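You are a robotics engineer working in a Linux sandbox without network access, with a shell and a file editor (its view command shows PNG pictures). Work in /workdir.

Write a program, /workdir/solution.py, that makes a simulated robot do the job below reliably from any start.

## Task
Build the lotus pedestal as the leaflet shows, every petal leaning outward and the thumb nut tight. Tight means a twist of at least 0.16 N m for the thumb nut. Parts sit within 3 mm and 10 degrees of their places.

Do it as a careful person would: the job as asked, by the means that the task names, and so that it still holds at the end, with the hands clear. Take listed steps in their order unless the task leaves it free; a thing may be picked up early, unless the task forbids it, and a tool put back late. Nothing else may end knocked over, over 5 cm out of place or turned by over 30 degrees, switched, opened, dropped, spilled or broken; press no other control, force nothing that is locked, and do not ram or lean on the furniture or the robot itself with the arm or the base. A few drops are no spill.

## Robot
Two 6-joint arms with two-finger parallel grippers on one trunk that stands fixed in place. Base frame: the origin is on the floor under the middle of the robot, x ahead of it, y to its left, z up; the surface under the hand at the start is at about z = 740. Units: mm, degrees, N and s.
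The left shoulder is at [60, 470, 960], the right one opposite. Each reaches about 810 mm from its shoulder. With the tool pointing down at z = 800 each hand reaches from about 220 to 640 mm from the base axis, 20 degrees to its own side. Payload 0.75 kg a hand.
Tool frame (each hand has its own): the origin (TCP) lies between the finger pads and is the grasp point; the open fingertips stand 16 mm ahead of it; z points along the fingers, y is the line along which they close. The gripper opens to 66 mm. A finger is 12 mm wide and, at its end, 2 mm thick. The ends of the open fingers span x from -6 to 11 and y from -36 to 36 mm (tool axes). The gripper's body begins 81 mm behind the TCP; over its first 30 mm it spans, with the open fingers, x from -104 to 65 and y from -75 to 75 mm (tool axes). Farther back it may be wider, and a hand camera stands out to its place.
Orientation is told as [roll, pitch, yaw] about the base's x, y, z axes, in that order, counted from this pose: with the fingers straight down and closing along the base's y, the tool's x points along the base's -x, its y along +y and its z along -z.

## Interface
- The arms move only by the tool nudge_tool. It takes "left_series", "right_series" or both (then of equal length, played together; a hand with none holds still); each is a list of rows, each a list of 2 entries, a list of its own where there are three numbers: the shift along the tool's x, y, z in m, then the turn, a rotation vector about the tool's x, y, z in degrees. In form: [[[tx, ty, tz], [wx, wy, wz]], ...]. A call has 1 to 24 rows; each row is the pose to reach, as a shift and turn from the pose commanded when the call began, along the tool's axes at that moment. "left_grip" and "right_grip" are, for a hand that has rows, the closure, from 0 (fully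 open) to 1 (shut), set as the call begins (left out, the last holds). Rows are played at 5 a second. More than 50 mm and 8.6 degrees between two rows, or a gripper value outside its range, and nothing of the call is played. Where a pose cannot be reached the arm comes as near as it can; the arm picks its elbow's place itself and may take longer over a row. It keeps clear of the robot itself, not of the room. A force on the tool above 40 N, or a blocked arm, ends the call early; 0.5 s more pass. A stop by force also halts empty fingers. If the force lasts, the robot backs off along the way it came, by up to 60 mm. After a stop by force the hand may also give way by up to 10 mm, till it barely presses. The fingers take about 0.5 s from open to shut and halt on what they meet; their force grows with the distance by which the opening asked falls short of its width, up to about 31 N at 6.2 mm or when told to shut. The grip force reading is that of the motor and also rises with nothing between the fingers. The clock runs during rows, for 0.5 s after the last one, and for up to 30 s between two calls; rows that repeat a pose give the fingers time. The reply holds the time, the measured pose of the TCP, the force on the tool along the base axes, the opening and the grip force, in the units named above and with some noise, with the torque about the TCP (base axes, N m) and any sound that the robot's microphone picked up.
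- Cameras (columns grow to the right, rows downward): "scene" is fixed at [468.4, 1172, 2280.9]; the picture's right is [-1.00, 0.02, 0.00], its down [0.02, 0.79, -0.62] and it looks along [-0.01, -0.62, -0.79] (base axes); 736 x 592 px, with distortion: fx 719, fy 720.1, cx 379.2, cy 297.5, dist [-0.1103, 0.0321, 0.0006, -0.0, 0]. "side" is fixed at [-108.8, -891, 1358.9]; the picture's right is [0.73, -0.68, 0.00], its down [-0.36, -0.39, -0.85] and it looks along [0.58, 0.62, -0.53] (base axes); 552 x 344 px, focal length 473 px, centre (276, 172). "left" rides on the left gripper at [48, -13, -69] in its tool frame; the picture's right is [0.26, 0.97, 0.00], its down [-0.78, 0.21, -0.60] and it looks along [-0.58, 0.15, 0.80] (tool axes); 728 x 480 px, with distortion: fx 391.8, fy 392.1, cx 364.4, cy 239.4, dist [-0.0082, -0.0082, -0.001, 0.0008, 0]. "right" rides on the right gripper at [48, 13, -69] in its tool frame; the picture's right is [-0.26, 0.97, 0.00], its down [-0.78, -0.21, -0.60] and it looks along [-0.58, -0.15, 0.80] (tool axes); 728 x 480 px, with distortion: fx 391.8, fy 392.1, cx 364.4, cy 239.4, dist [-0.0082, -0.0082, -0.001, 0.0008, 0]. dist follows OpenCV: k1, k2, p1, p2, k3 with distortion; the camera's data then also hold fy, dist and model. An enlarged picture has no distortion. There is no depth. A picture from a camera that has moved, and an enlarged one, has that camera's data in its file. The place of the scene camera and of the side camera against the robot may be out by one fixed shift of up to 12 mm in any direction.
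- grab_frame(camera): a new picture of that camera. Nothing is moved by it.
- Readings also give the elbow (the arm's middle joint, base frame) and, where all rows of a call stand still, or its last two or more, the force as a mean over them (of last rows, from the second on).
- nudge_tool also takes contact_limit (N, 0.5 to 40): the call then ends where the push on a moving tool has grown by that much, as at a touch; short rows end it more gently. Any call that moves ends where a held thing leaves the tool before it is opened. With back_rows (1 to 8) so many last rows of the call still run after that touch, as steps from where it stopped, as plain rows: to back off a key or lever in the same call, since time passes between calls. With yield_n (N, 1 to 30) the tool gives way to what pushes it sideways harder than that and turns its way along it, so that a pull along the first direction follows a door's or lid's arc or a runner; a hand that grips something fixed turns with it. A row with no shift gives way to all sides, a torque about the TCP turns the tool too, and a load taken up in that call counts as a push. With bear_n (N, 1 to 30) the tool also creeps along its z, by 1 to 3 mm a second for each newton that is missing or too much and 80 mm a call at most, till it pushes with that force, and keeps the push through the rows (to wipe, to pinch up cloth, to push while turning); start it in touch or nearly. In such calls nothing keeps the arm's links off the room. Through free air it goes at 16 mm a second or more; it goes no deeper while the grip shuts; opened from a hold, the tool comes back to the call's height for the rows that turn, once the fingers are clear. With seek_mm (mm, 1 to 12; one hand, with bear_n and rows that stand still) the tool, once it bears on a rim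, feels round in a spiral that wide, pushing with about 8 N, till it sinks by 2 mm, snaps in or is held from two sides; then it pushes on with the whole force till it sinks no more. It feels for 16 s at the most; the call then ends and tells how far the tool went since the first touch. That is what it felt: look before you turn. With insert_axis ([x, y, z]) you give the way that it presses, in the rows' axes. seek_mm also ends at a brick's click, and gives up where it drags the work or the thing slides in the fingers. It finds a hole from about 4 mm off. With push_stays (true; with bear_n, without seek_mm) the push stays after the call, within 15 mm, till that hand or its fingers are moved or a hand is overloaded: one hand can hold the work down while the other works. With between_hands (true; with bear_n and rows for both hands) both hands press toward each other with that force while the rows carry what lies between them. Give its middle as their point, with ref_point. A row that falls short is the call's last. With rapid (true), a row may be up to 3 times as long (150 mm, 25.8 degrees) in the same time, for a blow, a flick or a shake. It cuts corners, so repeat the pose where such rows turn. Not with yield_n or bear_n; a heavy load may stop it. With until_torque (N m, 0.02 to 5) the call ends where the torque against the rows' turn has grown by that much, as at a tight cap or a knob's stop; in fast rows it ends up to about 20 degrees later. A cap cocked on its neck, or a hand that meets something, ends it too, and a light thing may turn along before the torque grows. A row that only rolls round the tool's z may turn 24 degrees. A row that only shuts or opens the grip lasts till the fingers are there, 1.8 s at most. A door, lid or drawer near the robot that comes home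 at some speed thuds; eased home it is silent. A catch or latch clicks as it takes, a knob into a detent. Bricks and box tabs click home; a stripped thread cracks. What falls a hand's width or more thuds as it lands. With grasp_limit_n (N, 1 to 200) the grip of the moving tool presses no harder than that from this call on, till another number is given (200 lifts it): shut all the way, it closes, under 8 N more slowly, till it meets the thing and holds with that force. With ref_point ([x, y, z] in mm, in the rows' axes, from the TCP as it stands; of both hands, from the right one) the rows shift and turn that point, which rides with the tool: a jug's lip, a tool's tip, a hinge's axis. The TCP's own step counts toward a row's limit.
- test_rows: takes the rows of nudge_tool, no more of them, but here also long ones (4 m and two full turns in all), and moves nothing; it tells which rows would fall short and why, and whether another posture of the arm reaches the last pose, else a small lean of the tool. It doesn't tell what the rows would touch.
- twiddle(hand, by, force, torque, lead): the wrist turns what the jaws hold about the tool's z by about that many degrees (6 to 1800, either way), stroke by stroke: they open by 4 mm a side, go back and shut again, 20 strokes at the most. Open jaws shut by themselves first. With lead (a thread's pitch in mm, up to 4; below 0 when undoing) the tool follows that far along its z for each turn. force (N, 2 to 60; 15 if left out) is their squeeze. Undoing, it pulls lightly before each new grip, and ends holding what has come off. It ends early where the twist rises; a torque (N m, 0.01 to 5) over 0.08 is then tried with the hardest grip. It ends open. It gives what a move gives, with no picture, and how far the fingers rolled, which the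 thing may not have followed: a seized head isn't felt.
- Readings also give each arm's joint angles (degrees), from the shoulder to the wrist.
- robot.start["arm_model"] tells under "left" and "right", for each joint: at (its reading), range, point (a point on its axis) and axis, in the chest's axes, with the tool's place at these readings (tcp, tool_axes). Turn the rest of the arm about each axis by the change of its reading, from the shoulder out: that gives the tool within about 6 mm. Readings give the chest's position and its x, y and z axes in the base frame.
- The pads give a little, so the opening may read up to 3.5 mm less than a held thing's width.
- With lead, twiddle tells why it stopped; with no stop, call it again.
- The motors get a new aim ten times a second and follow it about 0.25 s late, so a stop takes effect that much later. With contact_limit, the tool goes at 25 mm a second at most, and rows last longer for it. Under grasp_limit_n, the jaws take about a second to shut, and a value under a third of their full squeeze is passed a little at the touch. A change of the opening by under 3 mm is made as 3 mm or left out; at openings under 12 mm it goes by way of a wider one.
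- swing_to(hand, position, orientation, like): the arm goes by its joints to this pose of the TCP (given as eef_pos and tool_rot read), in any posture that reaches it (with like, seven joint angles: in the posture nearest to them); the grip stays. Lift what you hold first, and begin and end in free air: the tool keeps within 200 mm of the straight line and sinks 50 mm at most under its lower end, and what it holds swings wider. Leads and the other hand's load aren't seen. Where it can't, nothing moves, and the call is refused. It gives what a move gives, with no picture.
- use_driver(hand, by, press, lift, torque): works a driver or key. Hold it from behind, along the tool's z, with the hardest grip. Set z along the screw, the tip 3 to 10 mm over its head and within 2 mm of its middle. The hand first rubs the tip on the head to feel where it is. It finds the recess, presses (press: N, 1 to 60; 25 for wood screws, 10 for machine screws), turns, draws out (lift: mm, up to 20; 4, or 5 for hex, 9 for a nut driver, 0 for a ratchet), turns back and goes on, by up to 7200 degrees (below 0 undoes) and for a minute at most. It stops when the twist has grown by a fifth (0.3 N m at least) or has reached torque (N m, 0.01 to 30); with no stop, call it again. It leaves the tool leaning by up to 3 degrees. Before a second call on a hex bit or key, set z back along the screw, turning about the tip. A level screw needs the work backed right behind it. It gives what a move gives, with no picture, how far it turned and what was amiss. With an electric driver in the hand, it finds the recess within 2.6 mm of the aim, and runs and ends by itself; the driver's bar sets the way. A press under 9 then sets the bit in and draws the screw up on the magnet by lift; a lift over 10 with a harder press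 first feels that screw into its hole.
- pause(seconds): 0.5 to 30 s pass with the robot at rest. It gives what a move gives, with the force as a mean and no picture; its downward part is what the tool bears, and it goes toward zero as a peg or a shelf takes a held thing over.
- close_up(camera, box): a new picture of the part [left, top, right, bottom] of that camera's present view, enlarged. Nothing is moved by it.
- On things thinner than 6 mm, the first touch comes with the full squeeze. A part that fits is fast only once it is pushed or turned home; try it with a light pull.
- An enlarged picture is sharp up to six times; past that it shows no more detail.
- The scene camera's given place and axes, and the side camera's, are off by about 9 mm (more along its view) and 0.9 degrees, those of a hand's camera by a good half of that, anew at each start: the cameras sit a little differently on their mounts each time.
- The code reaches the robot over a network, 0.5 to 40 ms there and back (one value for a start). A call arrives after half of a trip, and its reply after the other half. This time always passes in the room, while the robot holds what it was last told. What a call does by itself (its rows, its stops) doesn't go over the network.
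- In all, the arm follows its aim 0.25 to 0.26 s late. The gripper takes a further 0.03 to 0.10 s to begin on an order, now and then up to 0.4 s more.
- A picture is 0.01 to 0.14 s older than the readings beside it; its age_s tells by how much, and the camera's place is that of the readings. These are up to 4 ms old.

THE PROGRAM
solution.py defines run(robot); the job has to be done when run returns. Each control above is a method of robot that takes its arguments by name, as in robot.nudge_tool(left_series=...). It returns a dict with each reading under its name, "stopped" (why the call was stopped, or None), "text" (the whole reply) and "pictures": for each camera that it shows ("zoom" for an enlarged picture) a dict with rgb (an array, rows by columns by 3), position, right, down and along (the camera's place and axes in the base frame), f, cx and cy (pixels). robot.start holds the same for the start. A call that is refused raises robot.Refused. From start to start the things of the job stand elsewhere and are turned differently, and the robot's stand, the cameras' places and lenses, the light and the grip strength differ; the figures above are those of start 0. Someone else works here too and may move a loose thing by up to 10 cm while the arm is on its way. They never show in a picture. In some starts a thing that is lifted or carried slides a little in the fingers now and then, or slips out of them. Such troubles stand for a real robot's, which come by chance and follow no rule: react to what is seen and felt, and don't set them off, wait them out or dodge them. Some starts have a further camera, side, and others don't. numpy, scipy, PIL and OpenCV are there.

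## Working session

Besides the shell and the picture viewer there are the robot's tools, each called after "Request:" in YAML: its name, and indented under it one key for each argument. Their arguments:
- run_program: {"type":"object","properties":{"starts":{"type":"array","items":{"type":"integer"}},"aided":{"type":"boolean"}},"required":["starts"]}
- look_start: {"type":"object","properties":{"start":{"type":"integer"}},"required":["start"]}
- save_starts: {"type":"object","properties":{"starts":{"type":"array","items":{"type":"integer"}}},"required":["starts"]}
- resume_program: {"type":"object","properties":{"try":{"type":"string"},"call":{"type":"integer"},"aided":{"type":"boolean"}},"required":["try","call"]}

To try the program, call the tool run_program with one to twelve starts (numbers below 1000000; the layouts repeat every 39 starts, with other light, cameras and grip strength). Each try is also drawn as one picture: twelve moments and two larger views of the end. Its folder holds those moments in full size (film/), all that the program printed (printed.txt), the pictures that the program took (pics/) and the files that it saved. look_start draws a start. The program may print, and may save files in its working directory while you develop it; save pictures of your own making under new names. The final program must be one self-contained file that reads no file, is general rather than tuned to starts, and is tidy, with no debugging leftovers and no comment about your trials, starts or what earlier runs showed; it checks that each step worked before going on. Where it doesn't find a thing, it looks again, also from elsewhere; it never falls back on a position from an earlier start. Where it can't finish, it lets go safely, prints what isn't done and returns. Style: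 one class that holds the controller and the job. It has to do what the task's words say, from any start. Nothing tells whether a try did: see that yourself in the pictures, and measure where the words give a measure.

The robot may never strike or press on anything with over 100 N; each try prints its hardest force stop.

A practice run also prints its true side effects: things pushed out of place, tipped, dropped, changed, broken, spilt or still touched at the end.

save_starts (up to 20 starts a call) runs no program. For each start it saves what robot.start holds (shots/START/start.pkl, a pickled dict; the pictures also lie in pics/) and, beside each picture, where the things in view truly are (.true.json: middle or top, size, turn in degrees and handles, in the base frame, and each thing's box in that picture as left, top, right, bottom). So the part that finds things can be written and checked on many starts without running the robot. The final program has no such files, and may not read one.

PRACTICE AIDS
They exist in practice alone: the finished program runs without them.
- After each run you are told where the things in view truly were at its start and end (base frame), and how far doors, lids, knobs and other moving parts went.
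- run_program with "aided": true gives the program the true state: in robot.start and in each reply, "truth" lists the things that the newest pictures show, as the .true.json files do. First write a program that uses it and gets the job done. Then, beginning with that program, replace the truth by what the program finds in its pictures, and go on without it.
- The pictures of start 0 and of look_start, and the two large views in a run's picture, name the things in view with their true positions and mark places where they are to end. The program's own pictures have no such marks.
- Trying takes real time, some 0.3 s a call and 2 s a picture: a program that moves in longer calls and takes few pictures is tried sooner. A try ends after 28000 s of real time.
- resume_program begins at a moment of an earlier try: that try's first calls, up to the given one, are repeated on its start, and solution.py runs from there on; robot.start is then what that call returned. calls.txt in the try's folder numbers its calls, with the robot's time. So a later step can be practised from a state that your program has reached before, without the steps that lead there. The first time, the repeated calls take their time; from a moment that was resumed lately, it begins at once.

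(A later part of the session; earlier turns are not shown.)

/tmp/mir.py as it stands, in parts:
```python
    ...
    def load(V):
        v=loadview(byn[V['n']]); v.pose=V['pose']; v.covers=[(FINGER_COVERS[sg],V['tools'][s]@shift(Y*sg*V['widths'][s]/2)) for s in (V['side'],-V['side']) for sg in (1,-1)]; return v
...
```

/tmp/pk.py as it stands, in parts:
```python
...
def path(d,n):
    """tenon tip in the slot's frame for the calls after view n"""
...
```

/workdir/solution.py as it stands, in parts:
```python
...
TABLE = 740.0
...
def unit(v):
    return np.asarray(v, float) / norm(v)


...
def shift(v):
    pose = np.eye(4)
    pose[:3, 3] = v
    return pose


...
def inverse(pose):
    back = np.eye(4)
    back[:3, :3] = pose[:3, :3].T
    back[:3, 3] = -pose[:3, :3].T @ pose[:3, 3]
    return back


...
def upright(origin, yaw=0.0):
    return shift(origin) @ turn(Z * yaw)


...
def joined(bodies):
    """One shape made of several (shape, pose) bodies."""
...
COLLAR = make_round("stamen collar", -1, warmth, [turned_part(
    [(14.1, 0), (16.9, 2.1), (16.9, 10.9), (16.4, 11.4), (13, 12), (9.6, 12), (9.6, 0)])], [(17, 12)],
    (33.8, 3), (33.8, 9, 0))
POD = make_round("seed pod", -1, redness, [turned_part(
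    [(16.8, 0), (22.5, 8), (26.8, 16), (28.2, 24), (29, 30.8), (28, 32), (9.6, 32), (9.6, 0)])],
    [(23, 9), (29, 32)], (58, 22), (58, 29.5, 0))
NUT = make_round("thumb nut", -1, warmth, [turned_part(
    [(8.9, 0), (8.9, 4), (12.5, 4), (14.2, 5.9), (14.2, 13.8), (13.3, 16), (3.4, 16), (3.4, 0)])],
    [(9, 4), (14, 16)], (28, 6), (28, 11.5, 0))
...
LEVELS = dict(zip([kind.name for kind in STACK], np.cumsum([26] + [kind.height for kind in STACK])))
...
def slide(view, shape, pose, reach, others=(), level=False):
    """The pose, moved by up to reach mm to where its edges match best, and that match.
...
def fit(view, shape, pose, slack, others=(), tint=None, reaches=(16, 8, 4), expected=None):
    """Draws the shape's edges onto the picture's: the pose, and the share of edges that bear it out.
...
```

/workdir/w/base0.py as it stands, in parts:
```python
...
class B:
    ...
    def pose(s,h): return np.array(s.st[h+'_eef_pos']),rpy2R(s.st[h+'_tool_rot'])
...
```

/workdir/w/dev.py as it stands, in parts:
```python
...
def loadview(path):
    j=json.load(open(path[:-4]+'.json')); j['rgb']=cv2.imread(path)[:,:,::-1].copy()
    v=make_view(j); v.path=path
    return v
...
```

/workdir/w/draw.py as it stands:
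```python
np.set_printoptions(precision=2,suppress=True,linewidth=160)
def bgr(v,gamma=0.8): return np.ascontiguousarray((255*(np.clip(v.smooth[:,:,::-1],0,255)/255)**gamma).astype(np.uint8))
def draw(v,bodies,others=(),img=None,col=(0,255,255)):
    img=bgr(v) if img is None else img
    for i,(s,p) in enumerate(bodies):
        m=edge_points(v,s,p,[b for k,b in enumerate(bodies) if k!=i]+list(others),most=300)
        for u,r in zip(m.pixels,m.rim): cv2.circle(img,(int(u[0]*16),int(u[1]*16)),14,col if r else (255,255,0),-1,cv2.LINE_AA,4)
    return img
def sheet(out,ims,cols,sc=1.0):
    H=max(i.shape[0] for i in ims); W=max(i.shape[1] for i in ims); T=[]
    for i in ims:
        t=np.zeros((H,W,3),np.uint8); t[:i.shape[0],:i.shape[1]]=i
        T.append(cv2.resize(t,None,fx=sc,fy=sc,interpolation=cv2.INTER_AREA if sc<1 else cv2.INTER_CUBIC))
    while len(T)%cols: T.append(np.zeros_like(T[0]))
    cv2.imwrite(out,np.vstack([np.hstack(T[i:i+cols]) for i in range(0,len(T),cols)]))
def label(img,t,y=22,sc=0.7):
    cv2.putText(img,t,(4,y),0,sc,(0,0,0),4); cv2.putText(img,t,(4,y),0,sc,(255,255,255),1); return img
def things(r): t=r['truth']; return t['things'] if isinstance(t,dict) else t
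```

View /tmp/m.png

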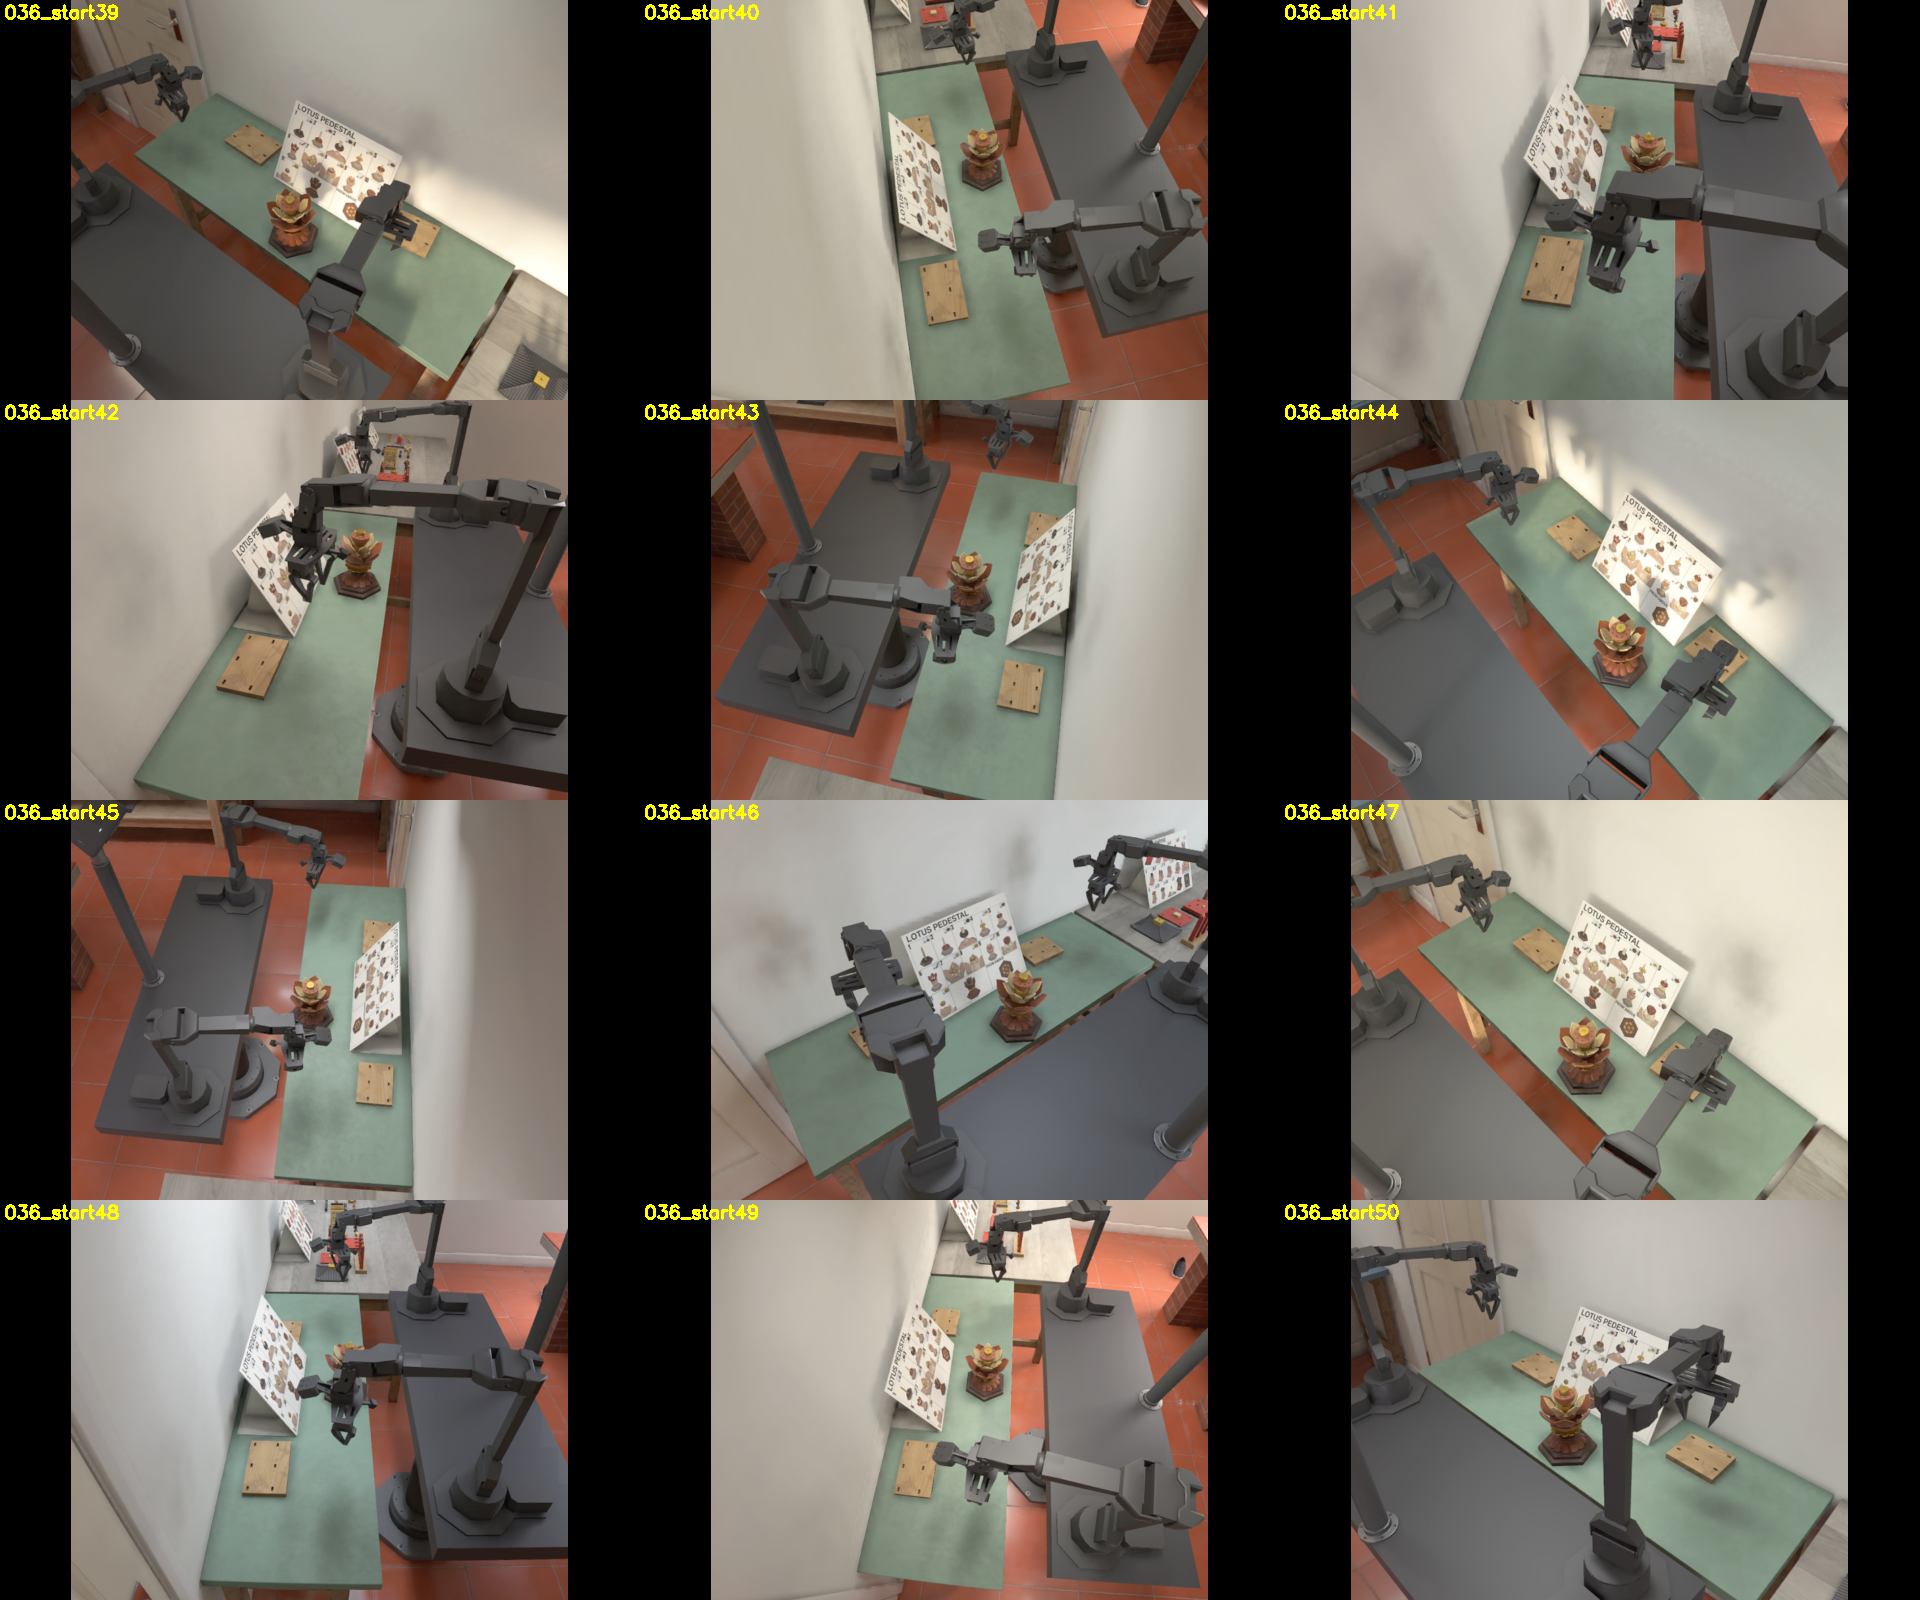

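```bash
cd /workdir; cat > /tmp/q.py <<'E'
import pickle,glob,re,numpy as np
for d in sorted(glob.glob('/workdir/runs/035_start*')):
    L=pickle.load(open(d+'/log.pkl','rb')); txt=open(d+'/log.txt').read()
    m=re.search(r'\[(\d+) \d+s\]\s*> turn_nut',txt)
    if not m: continue
    n=int(m[1]); R=[r for r in L if r['n']>n and 'left_eef_pos' in r]
    free=[];tight=[];prev=None
    for r in R:
        if prev and 24<r['right_width']<29.5 and r['right_eef_pos'][2]>925:
            dj=r['right_joint angles'][6]-prev['right_joint angles'][6]
            if dj>150 and not r['stopped']: free.append(r['right_moment'][2])
            elif 0<=dj<6: tight.append((round(dj,1),r['right_moment'][2]))
        prev=r
    print(d[-8:],'free',free,'\n     last',[t for t in tight[-7:]])
E
python3 /tmp/q.py
```

```text
_start14 free [0.03, 0.01, 0.04, 0.06, 0.01, 0.03, 0.23] 
     last [(0.0, -0.04), (0.0, 0.01), (2.0, 0.0), (1.9, 0.11), (2.4, 0.16), (2.2, 0.26), (2.5, 0.31)]
_start23 free [0.05, 0.04, 0.03, 0.06, 0.03, 0.0, 0.02, 0.38] 
     last [(0.0, 0.01), (0.0, 0.0), (0.0, 0.04), (0.0, 0.01), (0.0, 0.0), (2.8, 0.31), (2.1, 0.36)]
_start31 free [0.03, 0.01, 0.04, 0.02, 0.04, 0.02, -0.01, 0.3] 
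     last [(2.5, 0.15), (2.3, 0.1), (3.4, 0.07), (2.1, 0.1), (0.0, 0.02), (1.4, 0.34), (2.2, 0.3)]
_start32 free [0.06, 0.01, 0.04, 0.02, 0.05, 0.06, 0.35] 
     last [(0.1, 0.0), (1.8, 0.08), (2.4, 0.09), (2.7, 0.03), (0.0, 0.03), (1.4, 0.27), (2.8, 0.25)]
_start34 free [0.03, 0.04, 0.03, 0.06, 0.05, 0.04, 0.14] 
     last [(2.6, 0.21), (2.7, 0.15), (2.7, 0.19), (2.1, 0.2), (2.6, 0.19), (2.0, 0.29), (2.7, 0.31)]
_start35 free [0.03, 0.05, 0.01, 0.01, 0.09, 0.08] 
     last [(2.1, 0.16), (2.8, 0.15), (2.6, 0.11), (2.1, 0.06), (2.5, 0.13), (2.1, 0.32), (2.5, 0.29)]
_start36 free [0.0, 0.05, 0.03, 0.04, -0.02, 0.03] 
     last [(0.7, 0.02), (2.5, 0.01), (2.7, 0.04), (0.0, 0.01), (1.3, 0.22), (2.6, 0.26), (2.3, 0.26)]
_start37 free [0.07, 0.04, 0.05, 0.03, 0.03, 0.03, 0.01] 
     last [(0.0, 0.02), (0.7, 0.15), (2.5, 0.21), (2.3, 0.22), (2.6, 0.22), (2.3, 0.27), (2.5, 0.28)]
_start38 free [0.03, 0.02, -0.01, 0.05, 0.05, 0.07] 
     last [(2.7, 0.05), (0.0, 0.01), (0.9, 0.09), (1.9, 0.21), (2.3, 0.22), (2.5, 0.24), (2.3, 0.3)]
5_start6 free [0.0, 0.06, 0.04, 0.05, 0.03, 0.09, -0.01, 0.24] 
     last [(2.7, 0.09), (2.3, 0.16), (0.0, -0.04), (1.7, 0.09), (2.7, 0.12), (1.8, 0.25), (2.5, 0.26)]
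5_start7 free [0.0, 0.02, 0.0, 0.04, 0.04] 
     last [(0.2, 0.0), (2.0, 0.16), (2.6, 0.16), (2.5, 0.11), (2.3, 0.18), (2.2, 0.28), (2.2, 0.28)]
```

```bash
cd /workdir && cat > w/tops.py <<'E'
import sys,glob,os,cv2,numpy as np,json
ims=[]
for d in sorted(glob.glob(f'/workdir/runs/{sys.argv[1]}_start*'),key=lambda d:int(d.split('start')[1])):
    ps=sorted(glob.glob(d+'/pics/*.png'),key=lambda p:int(os.path.basename(p).split('_')[0]))[::-1]
    pick=None
    for p in ps:
        j=json.load(open(p[:-4]+'.json')); e=j['position']
        if 1000<e[2]<1075 and abs(e[1]+50)<130 and j['along'][2]<-0.7 and abs(e[0]-390)<130: pick=p; break
    im=cv2.imread(pick); im=np.clip((im/255.)**0.6*255,0,255).astype(np.uint8); im=cv2.resize(im,(640,422))
    cv2.putText(im,os.path.basename(d)+' '+os.path.basename(pick),(4,18),0,.6,(0,255,255),2); ims.append(im)
while len(ims)%3: ims.append(np.zeros_like(ims[0]))
cv2.imwrite('/tmp/m.png',np.vstack([np.hstack(ims[i:i+3]) for i in range(0,len(ims),3)]))
E
rm -f /tmp/m.png; python3 w/tops.py 036
```

```text
(no output)
```

View /tmp/m.png

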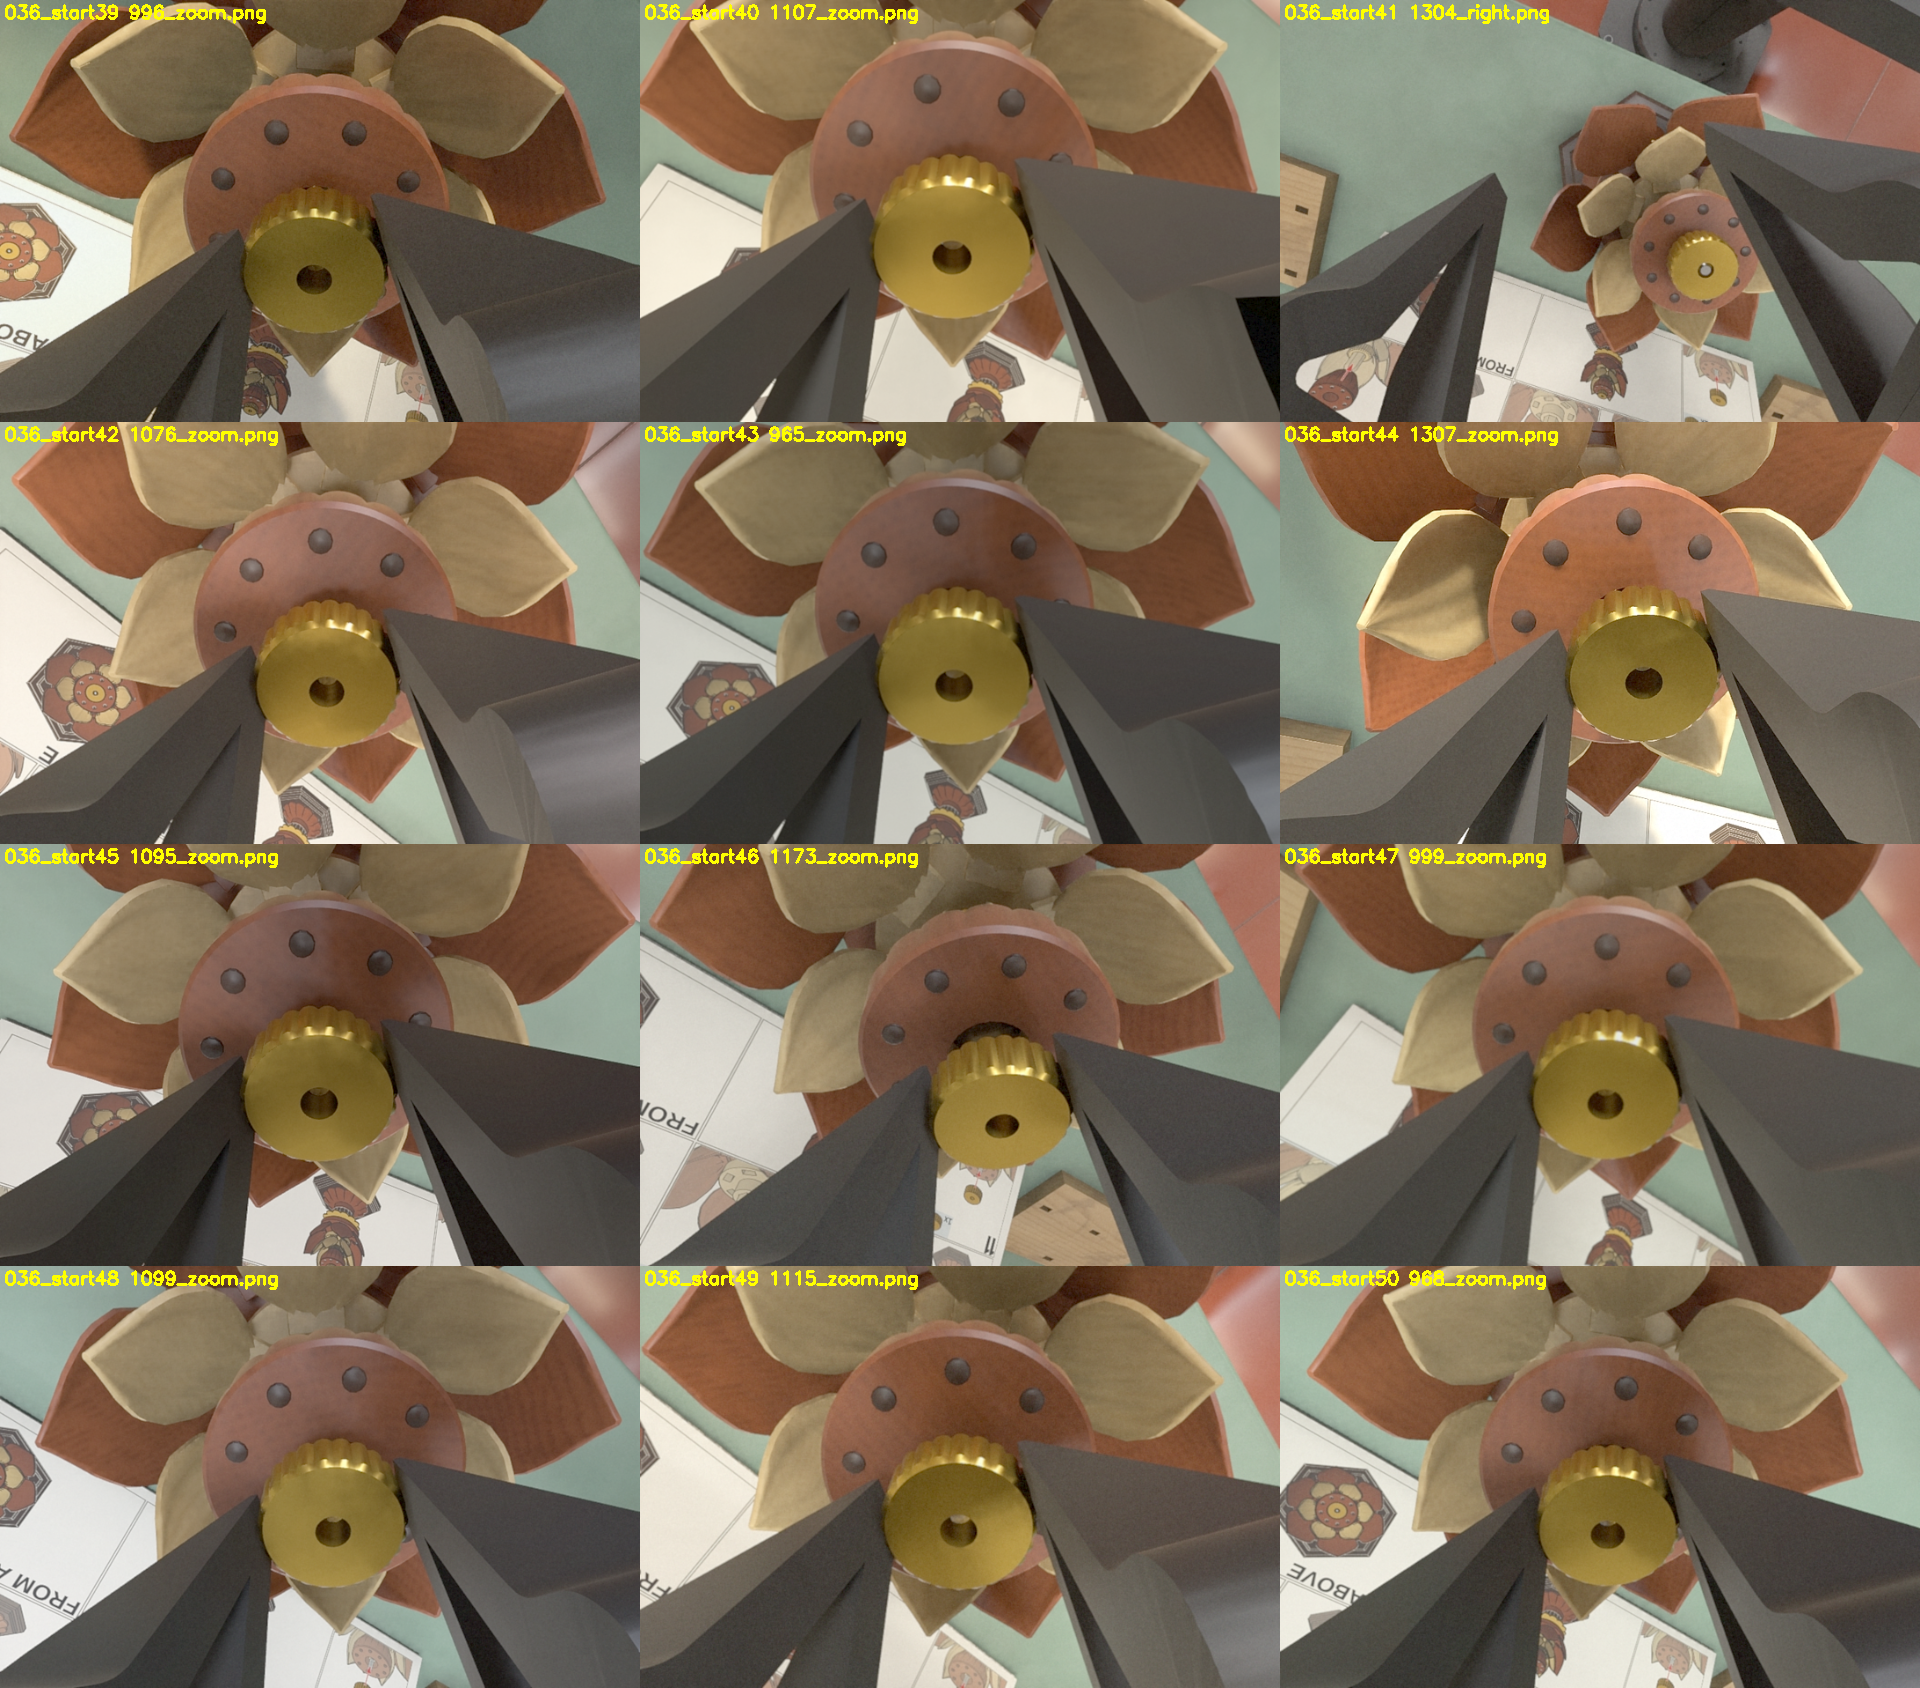

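```bash
cd /workdir && cat > w/nuth.py <<'E'
exec(open('/workdir/w/dev.py').read())
# height of the nut over its seat in the last close view, measured against the pod in the same picture
B=json.loads(sys.argv[2])
for d in sorted(glob.glob(f'/workdir/runs/{sys.argv[1]}_start*'),key=lambda d:int(d.split('start')[1])):
    s=d.split('start')[1]
    if s not in B: continue
    ps=sorted([p for p in glob.glob(d+'/pics/*.png') if 'zoom' in p],key=lambda p:int(os.path.basename(p).split('_')[0]))
    out=[]
    for p in ps[-3:]:
        v=loadview(p); x,y=B[s]; best=None
        pod=upright([x,y,TABLE+LEVELS[POD.name]])
        both=joined([(POD.shape,np.eye(4)),(COLLAR.shape,shift(-Z*12)),(NUT.shape,shift(Z*33))])
        g=slide(v,both,pod,40)[0]
        for dz in (-15,0,15):
            g2=shift(unit(g[:3,3]-v.pose[:3,3])*dz)@g
            f=fit(v,POD.shape,g2,[8,8,8,3,3,1],[(NUT.shape,g2@shift(Z*33))],None,(12,8,4,3))
            if best is None or f.support>best.support: best=f
        fits=[fit(v,NUT.shape,best.pose@shift(Z*h),[1,1,3,1,1,1],[(POD.shape,best.pose)],None,(6,4,3)) for h in (30,32,34,36,38)]
        n=max(fits,key=lambda f:f.support)
        out.append(f"{(inverse(best.pose)@n.pose)[2,3]-32:+.1f} ({best.support:.2f},{n.support:.2f})")
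    print(s,out)
E
python3 w/nuth.py 036 '{"39":[393,-85],"40":[396,-75],"41":[357,-82],"42":[360,-23],"43":[389,-34],"44":[433,-92],"45":[417,-67],"46":[332,-8],"47":[391,-62],"48":[374,-35],"49":[406,-71],"50":[340,-24]}'; md5sum solution.py
```

```text
39 ['+0.6 (0.71,0.72)', '-0.1 (0.70,0.80)', '-0.9 (0.73,0.78)']
40 ['-0.1 (0.69,0.79)', '-0.8 (0.69,0.81)', '-1.3 (0.65,0.80)']
41 ['+0.5 (0.68,0.72)', '-0.2 (0.70,0.76)', '-1.0 (0.68,0.75)']
42 ['-0.8 (0.59,0.70)', '-0.1 (0.55,0.60)', '-1.5 (0.64,0.41)']
43 ['+2.5 (0.55,0.56)', '-2.7 (0.50,0.48)', '-1.6 (0.73,0.81)']
44 ['-1.0 (0.69,0.72)', '-2.4 (0.49,0.58)', '-1.6 (0.64,0.71)']
45 ['+0.5 (0.61,0.66)', '-0.2 (0.66,0.81)', '-0.3 (0.58,0.76)']
46 ['+0.1 (0.65,0.76)', '-0.8 (0.69,0.76)', '-1.2 (0.58,0.64)']
47 ['+0.7 (0.71,0.73)', '+0.4 (0.60,0.48)', '+1.8 (0.71,0.79)']
48 ['-1.1 (0.66,0.82)', '-2.1 (0.66,0.66)', '-1.2 (0.69,0.84)']
49 ['-0.5 (0.62,0.66)', '-0.5 (0.56,0.53)', '-1.6 (0.68,0.42)']
50 ['+0.4 (0.68,0.73)', '-0.3 (0.70,0.79)', '-1.2 (0.70,0.81)']
a2fd2068b91f619982e972b9176bbde1  solution.py
```

```bash
cd /workdir && sed -i 's/ps\[-3:\]/ps[-int(os.environ.get("N",3)):]/' w/nuth.py && N=9 python3 w/nuth.py 036 '{"47":[391,-62],"50":[340,-24],"45":[417,-67],"40":[396,-75]}'; tail -75 runs/036_start47/calls.txt | tr '\n' ';'; python3 - <<'E'
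import glob,os,cv2,numpy as np
rows=[]
for s,c in ((47,(368,350)),(40,(365,350)),(50,(360,330))):
    ps=sorted([p for p in glob.glob(f'/workdir/runs/036_start{s}/pics/*.png') if 'zoom' in p],key=lambda p:int(os.path.basename(p).split('_')[0]))[-6:]
    r=[]
    for p in ps:
        im=cv2.imread(p); im=cv2.resize(cv2.getRectSubPix(im,(170,170),c),(320,320),interpolation=cv2.INTER_CUBIC)[::-1,::-1]
        im=np.clip((im/255.)**0.6*255,0,255).astype(np.uint8); cv2.putText(im,f'{s} '+os.path.basename(p),(4,18),0,.6,(0,0,255),2); r.append(im)
    rows.append(np.hstack(r))
cv2.imwrite('/tmp/m.png',np.vstack(rows))
E
```

```text
40 ['+4.5 (0.71,0.56)', '+3.6 (0.74,0.73)', '+3.0 (0.75,0.74)', '+2.1 (0.75,0.71)', '+1.3 (0.76,0.71)', '+0.5 (0.73,0.76)', '-0.1 (0.69,0.79)', '-0.8 (0.69,0.81)', '-1.3 (0.65,0.80)']
45 ['+1.8 (0.68,0.69)', '+1.3 (0.67,0.69)', '+0.9 (0.67,0.72)', '+0.5 (0.68,0.74)', '+0.9 (0.64,0.73)', '+0.6 (0.62,0.73)', '+0.5 (0.61,0.66)', '-0.2 (0.66,0.81)', '-0.3 (0.58,0.76)']
47 ['+4.3 (0.75,0.40)', '+4.7 (0.70,0.60)', '+3.7 (0.73,0.74)', '+2.9 (0.72,0.73)', '+2.1 (0.72,0.74)', '+2.1 (0.59,0.67)', '+0.7 (0.71,0.73)', '+0.4 (0.60,0.48)', '+1.8 (0.71,0.79)']
50 ['+5.0 (0.65,0.61)', '+3.8 (0.68,0.74)', '+3.1 (0.69,0.71)', '+2.0 (0.70,0.71)', '+1.3 (0.69,0.69)', '+1.4 (0.72,0.67)', '+0.4 (0.68,0.73)', '-0.3 (0.70,0.79)', '-1.2 (0.70,0.81)']
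983 1493.9 s nudge_tool;984 1494.8 s nudge_tool;985 1499.2 s nudge_tool;986 1500.1 s nudge_tool;987 1501.1 s nudge_tool;988 1502.0 s nudge_tool;989 1503.0 s nudge_tool;990 1503.0 s close_up;991 1506.1 s nudge_tool;992 1506.8 s nudge_tool;993 1507.8 s nudge_tool;994 1512.7 s nudge_tool;995 1513.7 s nudge_tool;996 1513.7 s close_up;997 1517.6 s nudge_tool;998 1518.5 s nudge_tool;999 1523.5 s nudge_tool;1000 1524.8 s nudge_tool;1001 1525.8 s nudge_tool;1002 1526.7 s nudge_tool;1003 1527.7 s nudge_tool;1004 1528.6 s nudge_tool;1005 1529.5 s nudge_tool;1006 1530.5 s nudge_tool;1007 1531.4 s nudge_tool;1008 1532.4 s nudge_tool;1009 1533.3 s nudge_tool;1010 1534.9 s nudge_tool;1011 1535.6 s nudge_tool;1012 1537.2 s nudge_tool;1013 1538.0 s swing_to;1014 1540.7 s nudge_tool;1015 1541.5 s swing_to;1016 1546.5 s nudge_tool;1017 1550.0 s nudge_tool;1018 1550.1 s grab_frame;1019 1553.3 s nudge_tool;1020 1553.3 s grab_frame;1021 1558.3 s nudge_tool;1022 1559.5 s nudge_tool;1023 1559.5 s grab_frame;1024 1561.1 s nudge_tool;1025 1561.1 s grab_frame;1026 1563.9 s nudge_tool;1027 1563.9 s grab_frame;1028 1566.1 s nudge_tool;1029 1566.2 s grab_frame;1030 1568.0 s nudge_tool;1031 1568.0 s grab_frame;1032 1571.2 s nudge_tool;1033 1572.3 s nudge_tool;1034 1573.4 s nudge_tool;1035 1575.4 s nudge_tool;1036 1576.7 s nudge_tool;1037 1577.7 s nudge_tool;1038 1582.8 s nudge_tool;1039 1584.3 s nudge_tool;1040 1584.4 s grab_frame;1041 1587.2 s nudge_tool;1042 1587.2 s grab_frame;1043 1592.2 s nudge_tool;1044 1592.9 s nudge_tool;1045 1593.0 s grab_frame;1046 1594.6 s nudge_tool;1047 1594.6 s grab_frame;1048 1597.4 s nudge_tool;1049 1597.4 s grab_frame;1050 1599.6 s nudge_tool;1051 1599.7 s grab_frame;1052 1601.2 s nudge_tool;1053 1601.3 s grab_frame;1054 1602.6 s nudge_tool;1055 1604.8 s nudge_tool;1056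 1605.6 s nudge_tool;1057 1606.3 s nudge_tool;
```

View /tmp/m.png

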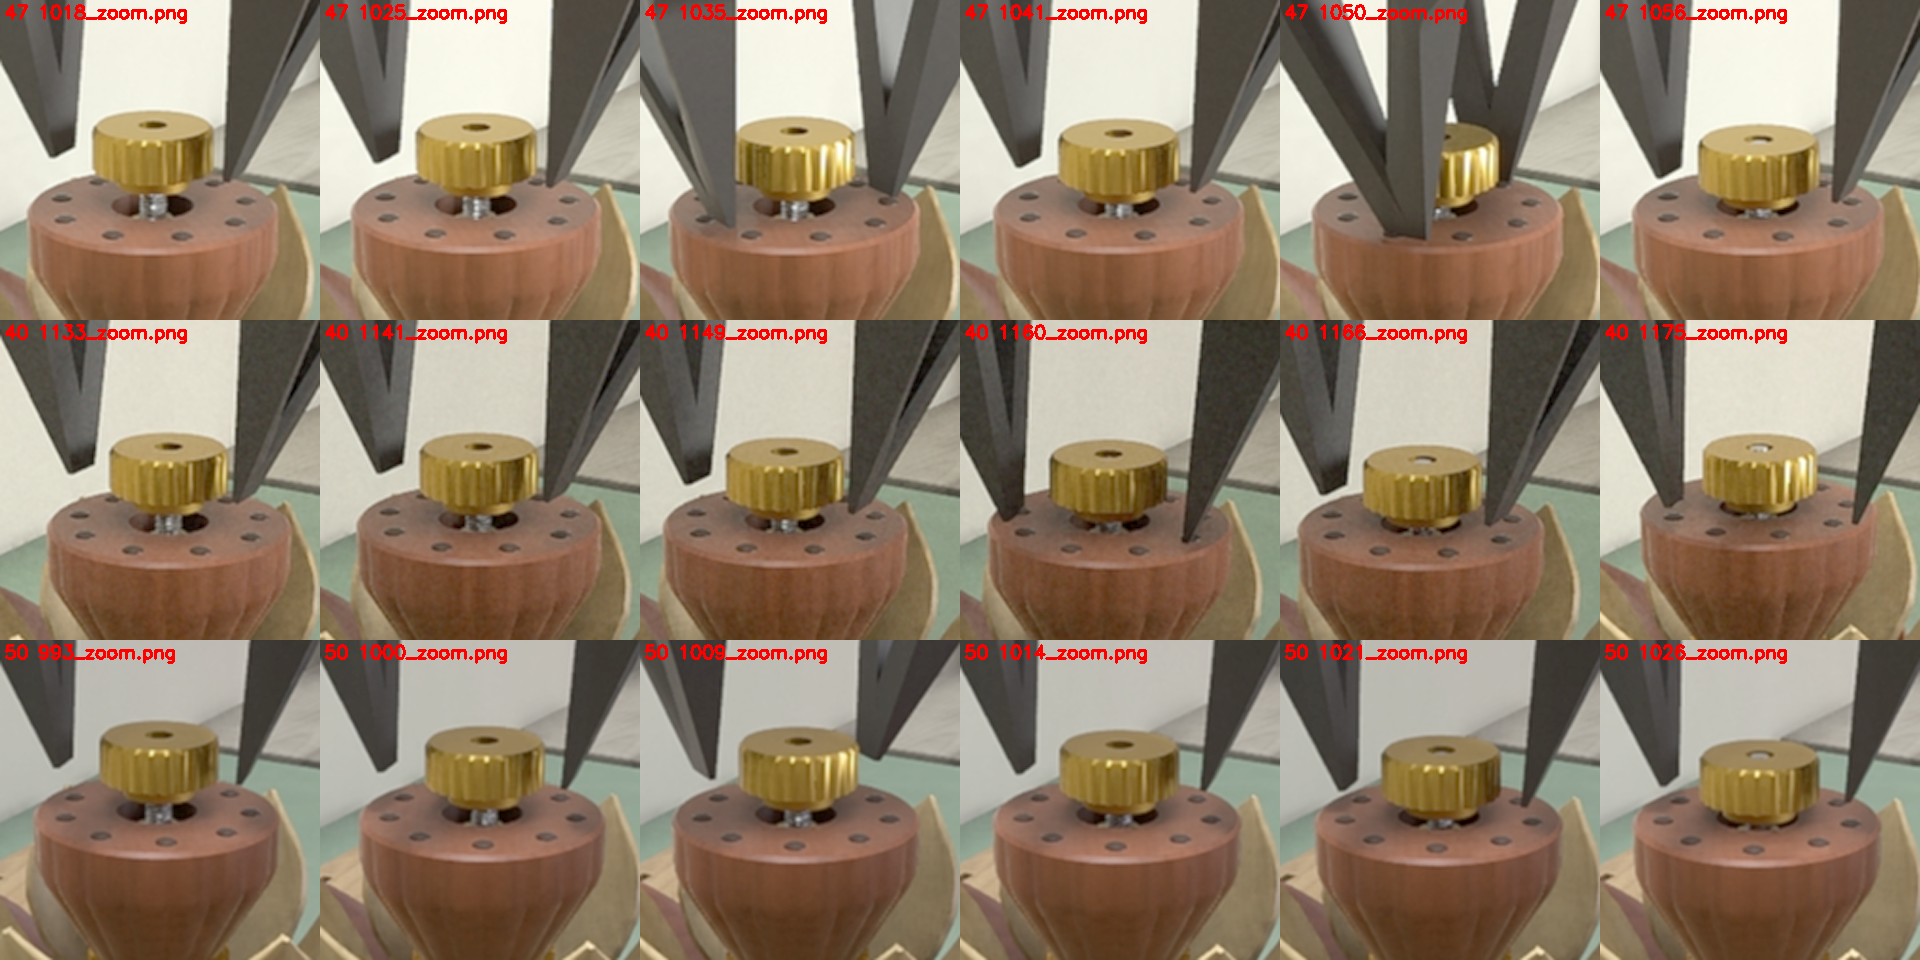

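```bash
cd /workdir && cat > /tmp/q.py <<'E'
import pickle,glob,re,numpy as np,sys
for d in sorted(glob.glob('/workdir/runs/035_start*')+glob.glob('/workdir/runs/029_start*')):
    try: L=pickle.load(open(d+'/log.pkl','rb')); txt=open(d+'/log.txt').read(); D=pickle.load(open(d+'/views.pkl','rb'))
    except Exception: continue
    m=re.search(r'\[(\d+) \d+s\]\s*> turn_nut',txt)
    if not m: continue
    n=int(m[1]); H={}
    for V in D['views']:
        if V['n']>n and V.get('world'):
            t=[t for t in V['world']['things'] if t[0]=='thumb nut' and t[2] is not None]
            if t: H[V['n']]=t[0][2][2,3]-193
    out='';prev=None
    for r in L:
        if r['n']<=n: continue
        if 'left_eef_pos' not in r:
            if r['n'] in H and prev and prev['right_eef_pos'][2]<975: out+=f" |h{H[r['n']]:+.1f}"
            continue
        if prev and 20<r['right_width']<29.5 and prev['right_width']<29.5 and r['right_eef_pos'][2]>925:
            dj=r['right_joint angles'][6]-prev['right_joint angles'][6]
            out+=f" {int(dj)}°:{int(100*r['right_moment'][2])}" if abs(dj)>6 else f" {int(100*r['right_moment'][2])}"
        prev=r
    print(d[-11:],out[-520:],'\n')
E
python3 /tmp/q.py
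```

```text
029_start10  |h+5.8 |h+5.8 289°:1 |h+4.8 289°:1 |h+4.3 |h+4.3 21°:0 1 2 5 |h+3.9 289°:1 |h+3.4 289°:-1 |h+2.6 289°:5 |h+1.5 289°:1 |h+0.9 242°:7 46°:4 |h+0.1 242°:22 |h-0.6 |h-0.6 |h-0.4 |h-0.4 14 12 17 22 34 

029_start19  |h+5.0 |h+5.0 |h+5.0 288°:3 |h+4.3 289°:5 |h+3.5 |h+3.5 289°:5 |h+3.5 |h+3.5 56°:-2 2 4 7 |h+2.6 |h+2.6 289°:2 |h+2.1 |h+2.1 289°:1 |h+1.4 |h+1.4 288°:2 |h+0.7 |h+0.7 215°:-7 -6 2 1 |h+0.2 |h+0.2 |h-0.8 |h-0.8 15 17 21 30 

029_start25  |h+5.4 |h+5.4 232°:-5 5 6 1 |h+5.2 289°:2 |h+4.3 |h+4.3 289°:2 |h+3.6 289°:5 |h+2.7 224°:-2 3 7 6 |h+2.0 |h+2.0 103°:-6 7 9 1 |h+2.1 221°:-6 2 7 6 |h+1.1 54°:-4 0 3 3 |h+1.2 208°:-4 6 3 0 |h+0.3 68°:-3 6 3 7 |h+0.5 98°:-3 5 7 7 |h+0.3 |h-0.2 |h-0.2 22 25 24 23 23 19 25 20 36 

029_start27  |h+5.5 |h+5.5 81°:-5 2 2 4 |h+5.4 289°:1 |h+4.8 289°:4 |h+4.1 289°:7 |h+3.3 289°:2 |h+2.4 |h+2.4 288°:1 |h+1.4 222°:-3 3 7 2 |h+0.7 242°:3 46°:8 |h+0.1 |h+0.1 241°:33 |h-0.1 |h-0.1 12 24 21 17 10 26 27 

029_start28  |h+5.2 |h+5.2 |h+5.2 289°:2 |h+4.7 |h+4.7 289°:2 |h+4.0 |h+4.0 289°:4 |h+3.9 |h+3.9 207°:-4 3 4 6 |h+2.7 |h+2.7 34°:-2 6 3 4 |h+2.3 |h+2.3 103°:-2 4 4 4 |h+2.0 |h+2.0 289°:6 |h+2.1 |h+2.1 289°:-1 |h+0.9 |h+0.9 243°:4 46°:3 |h+0.1 |h+0.1 51°:-26 24 30 

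029_start29  |h+5.0 |h+5.0 |h+5.0 23°:-1 3 4 6 |h+4.9 18°:3 7 7 5 |h+4.9 20°:-2 5 4 7 |h+4.8 53°:2 10 8 2 |h+4.8 26°:-3 7 5 4 |h+4.7 195°:-3 4 5 5 |h+4.2 45°:-8 1 3 6 |h+4.2 38°:-6 7 7 3 |h+4.5 59°:-2 4 7 5 |h+4.2 |h+4.2 289°:5 |h+2.7 |h+2.7 288°:-1 |h+2.2 60°:3 4 6 6 |h+2.2 61°:-5 7 8 7 |h+1.9 17°:-3 8 4 6 |h+1.7 |h+1.7 17°:-4 5 6 4 |h+1.5 208°:-3 4 2 2 |h+1.1 288°:1 |h+0.5 37°:-5 5 3 5 |h+0.3 22°:-5 5 5 4 |h+0.4 28°:-6 6 5 4 |h+0.5 66°:0 8 9 4 |h+0.2 241°:40 46°:44 24 13 15 31 31 

029_start30  |h+5.1 |h+5.1 289°:0 |h+3.9 |h+3.9 289°:2 |h+3.5 289°:9 |h+2.8 289°:-2 |h+1.8 289°:0 |h+1.0 |h+1.0 23°:-2 4 3 8 |h+1.0 243°:-1 46°:7 |h+0.4 242°:4 46°:6 |h-0.1 101°:-32 5 18 30 32 

035_start14  |h+5.3 |h+5.3 245°:-3 1 1 2 |h+4.9 |h+4.9 30°:-3 4 0 4 |h+4.5 289°:3 |h+3.7 289°:1 |h+2.9 289°:4 |h+2.0 289°:6 |h+1.1 289°:1 |h+0.7 242°:3 46°:0 |h+0.1 242°:23 |h-0.4 |h-0.4 |h-0.4 |h-0.4 0 11 16 26 31 

035_start23  |h+5.3 |h+5.3 289°:5 |h+4.8 289°:4 |h+3.6 288°:3 |h+3.4 289°:6 |h+2.1 289°:3 |h+1.9 289°:0 |h+1.2 289°:2 |h+0.7 241°:38 46°:36 31 36 

035_start31  |h+5.7 |h+5.7 60°:-8 -1 5 1 |h+5.3 289°:3 |h+4.3 289°:1 |h+3.6 289°:4 |h+3.2 289°:2 |h+2.2 289°:4 |h+1.5 289°:2 |h+0.5 242°:-1 46°:4 |h+0.1 242°:30 47°:10 |h-0.4 |h-0.4 |h-0.3 |h-0.3 11 11 23 15 18 15 26 19 25 |h+0.0 |h+0.0 25 20 20 13 7 12 8 18 18 |h+0.0 |h+0.0 15 23 19 12 15 13 15 11 21 |h+0.0 |h+0.0 20 16 20 18 12 10 14 20 19 |h+0.0 |h+0.0 |h+0.0 21 22 21 20 9 8 14 18 20 |h+0.0 |h+0.0 24 25 17 15 10 7 10 |h+0.0 |h-0.6 |h-0.6 34 30 

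035_start32  |h+5.0 |h+5.0 289°:6 |h+4.7 52°:-6 4 8 8 |h+4.4 289°:1 |h+3.5 289°:4 |h+2.8 289°:2 |h+1.9 289°:5 |h+1.2 288°:6 |h+0.3 209°:-5 8 9 3 |h-0.1 241°:35 46°:33 |h-0.6 |h-0.6 27 25 

035_start34  |h+5.3 |h+5.3 |h+5.3 288°:3 |h+4.6 289°:4 |h+4.0 289°:3 |h+2.9 248°:-2 1 1 5 |h+2.5 67°:-4 7 11 8 |h+2.1 |h+2.1 289°:6 |h+1.4 289°:5 |h+0.5 |h+0.5 36°:-5 7 5 4 |h+0.7 243°:4 46°:5 |h-0.1 242°:14 46°:28 14 22 20 19 12 20 25 21 21 |h-0.5 |h-0.5 11 19 21 15 19 20 19 28 31 

035_start35  |h+4.9 |h+4.9 |h+4.9 289°:3 |h+4.4 289°:5 |h+3.6 288°:1 |h+2.8 289°:1 |h+1.9 289°:9 |h+1.2 41°:-6 8 5 6 |h+1.3 241°:-1 7 0 5 |h+0.4 243°:8 46°:3 |h-0.4 |h-0.8 |h-0.8 9 16 15 11 6 13 32 28 

035_start36  |h+4.9 |h+4.9 289°:0 |h+4.3 196°:-5 -2 -2 2 |h+4.3 289°:5 |h+2.7 |h+2.7 289°:3 |h+2.1 |h+2.1 289°:4 |h+1.0 |h+1.0 197°:-3 2 1 4 |h+1.1 289°:-2 |h+0.6 242°:3 46°:4 |h-0.8 |h-0.8 |h-0.8 |h-0.8 22 26 26 

035_start37  |h+5.3 |h+5.3 25°:-3 10 5 6 |h+4.8 289°:7 |h+4.3 289°:4 |h+3.4 289°:5 |h+2.6 289°:3 |h+1.6 289°:3 |h+0.8 243°:3 46°:4 |h+0.4 242°:1 46°:7 |h-0.5 90°:-13 15 21 22 22 27 28 

035_start38  |h+5.4 |h+5.4 |h+5.4 288°:3 |h+4.8 |h+4.8 289°:2 |h+3.9 289°:-1 |h+2.8 |h+2.8 289°:5 |h+2.4 |h+2.4 289°:5 |h+1.4 |h+1.4 215°:-4 5 5 5 |h+1.2 |h+1.2 289°:7 |h+0.3 |h+0.3 205°:-16 9 21 22 24 30 

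/035_start6 |h+4.2 289°:6 |h+3.8 289°:4 |h+2.8 289°:5 |h+1.9 289°:3 |h+1.3 289°:9 |h+0.5 242°:-1 46°:3 |h-0.2 242°:24 |h-0.7 |h-0.7 19 14 21 13 11 3 9 |h+0.0 |h-0.4 |h-0.4 10 18 12 21 18 13 12 16 18 |h-0.1 |h-0.1 11 20 15 15 4 12 9 17 18 |h-0.1 |h-0.1 13 22 20 18 17 13 18 14 16 |h-0.0 15 13 19 6 14 13 6 11 14 |h-0.1 |h-0.1 |h-0.1 17 27 19 19 17 11 0 9 |h+0.0 |h+0.0 66°:-15 |h-0.2 |h-0.2 12 16 21 16 16 14 10 9 9 |h+0.1 |h-0.0 |h-0.0 13 18 17 19 21 19 11 11 9 |h+0.0 |h+0.2 |h+0.2 9 21 23 22 21 20 18 9 16 |h+0.0 |h+0.0 9 12 25 26 

/035_start7  |h+5.0 |h+5.0 |h+5.0 288°:0 |h+4.5 |h+4.5 282°:-1 5 7 5 |h+3.6 |h+3.6 44°:-6 3 1 3 |h+3.3 |h+3.3 95°:-1 5 6 6 |h+3.5 39°:-4 6 3 5 |h+2.8 289°:2 |h+2.3 |h+2.3 289°:0 |h+1.5 |h+1.5 91°:-6 2 4 5 |h+1.0 |h+1.0 289°:4 |h+0.7 |h+0.7 84°:-2 3 8 7 |h+0.6 |h+0.6 243°:4 46°:1 |h-0.2 |h-0.2 106°:-2 8 10 10 |h-0.5 |h-0.5 |h-0.6 |h-0.6 16 16 11 18 28 28 |h-0.6 
```

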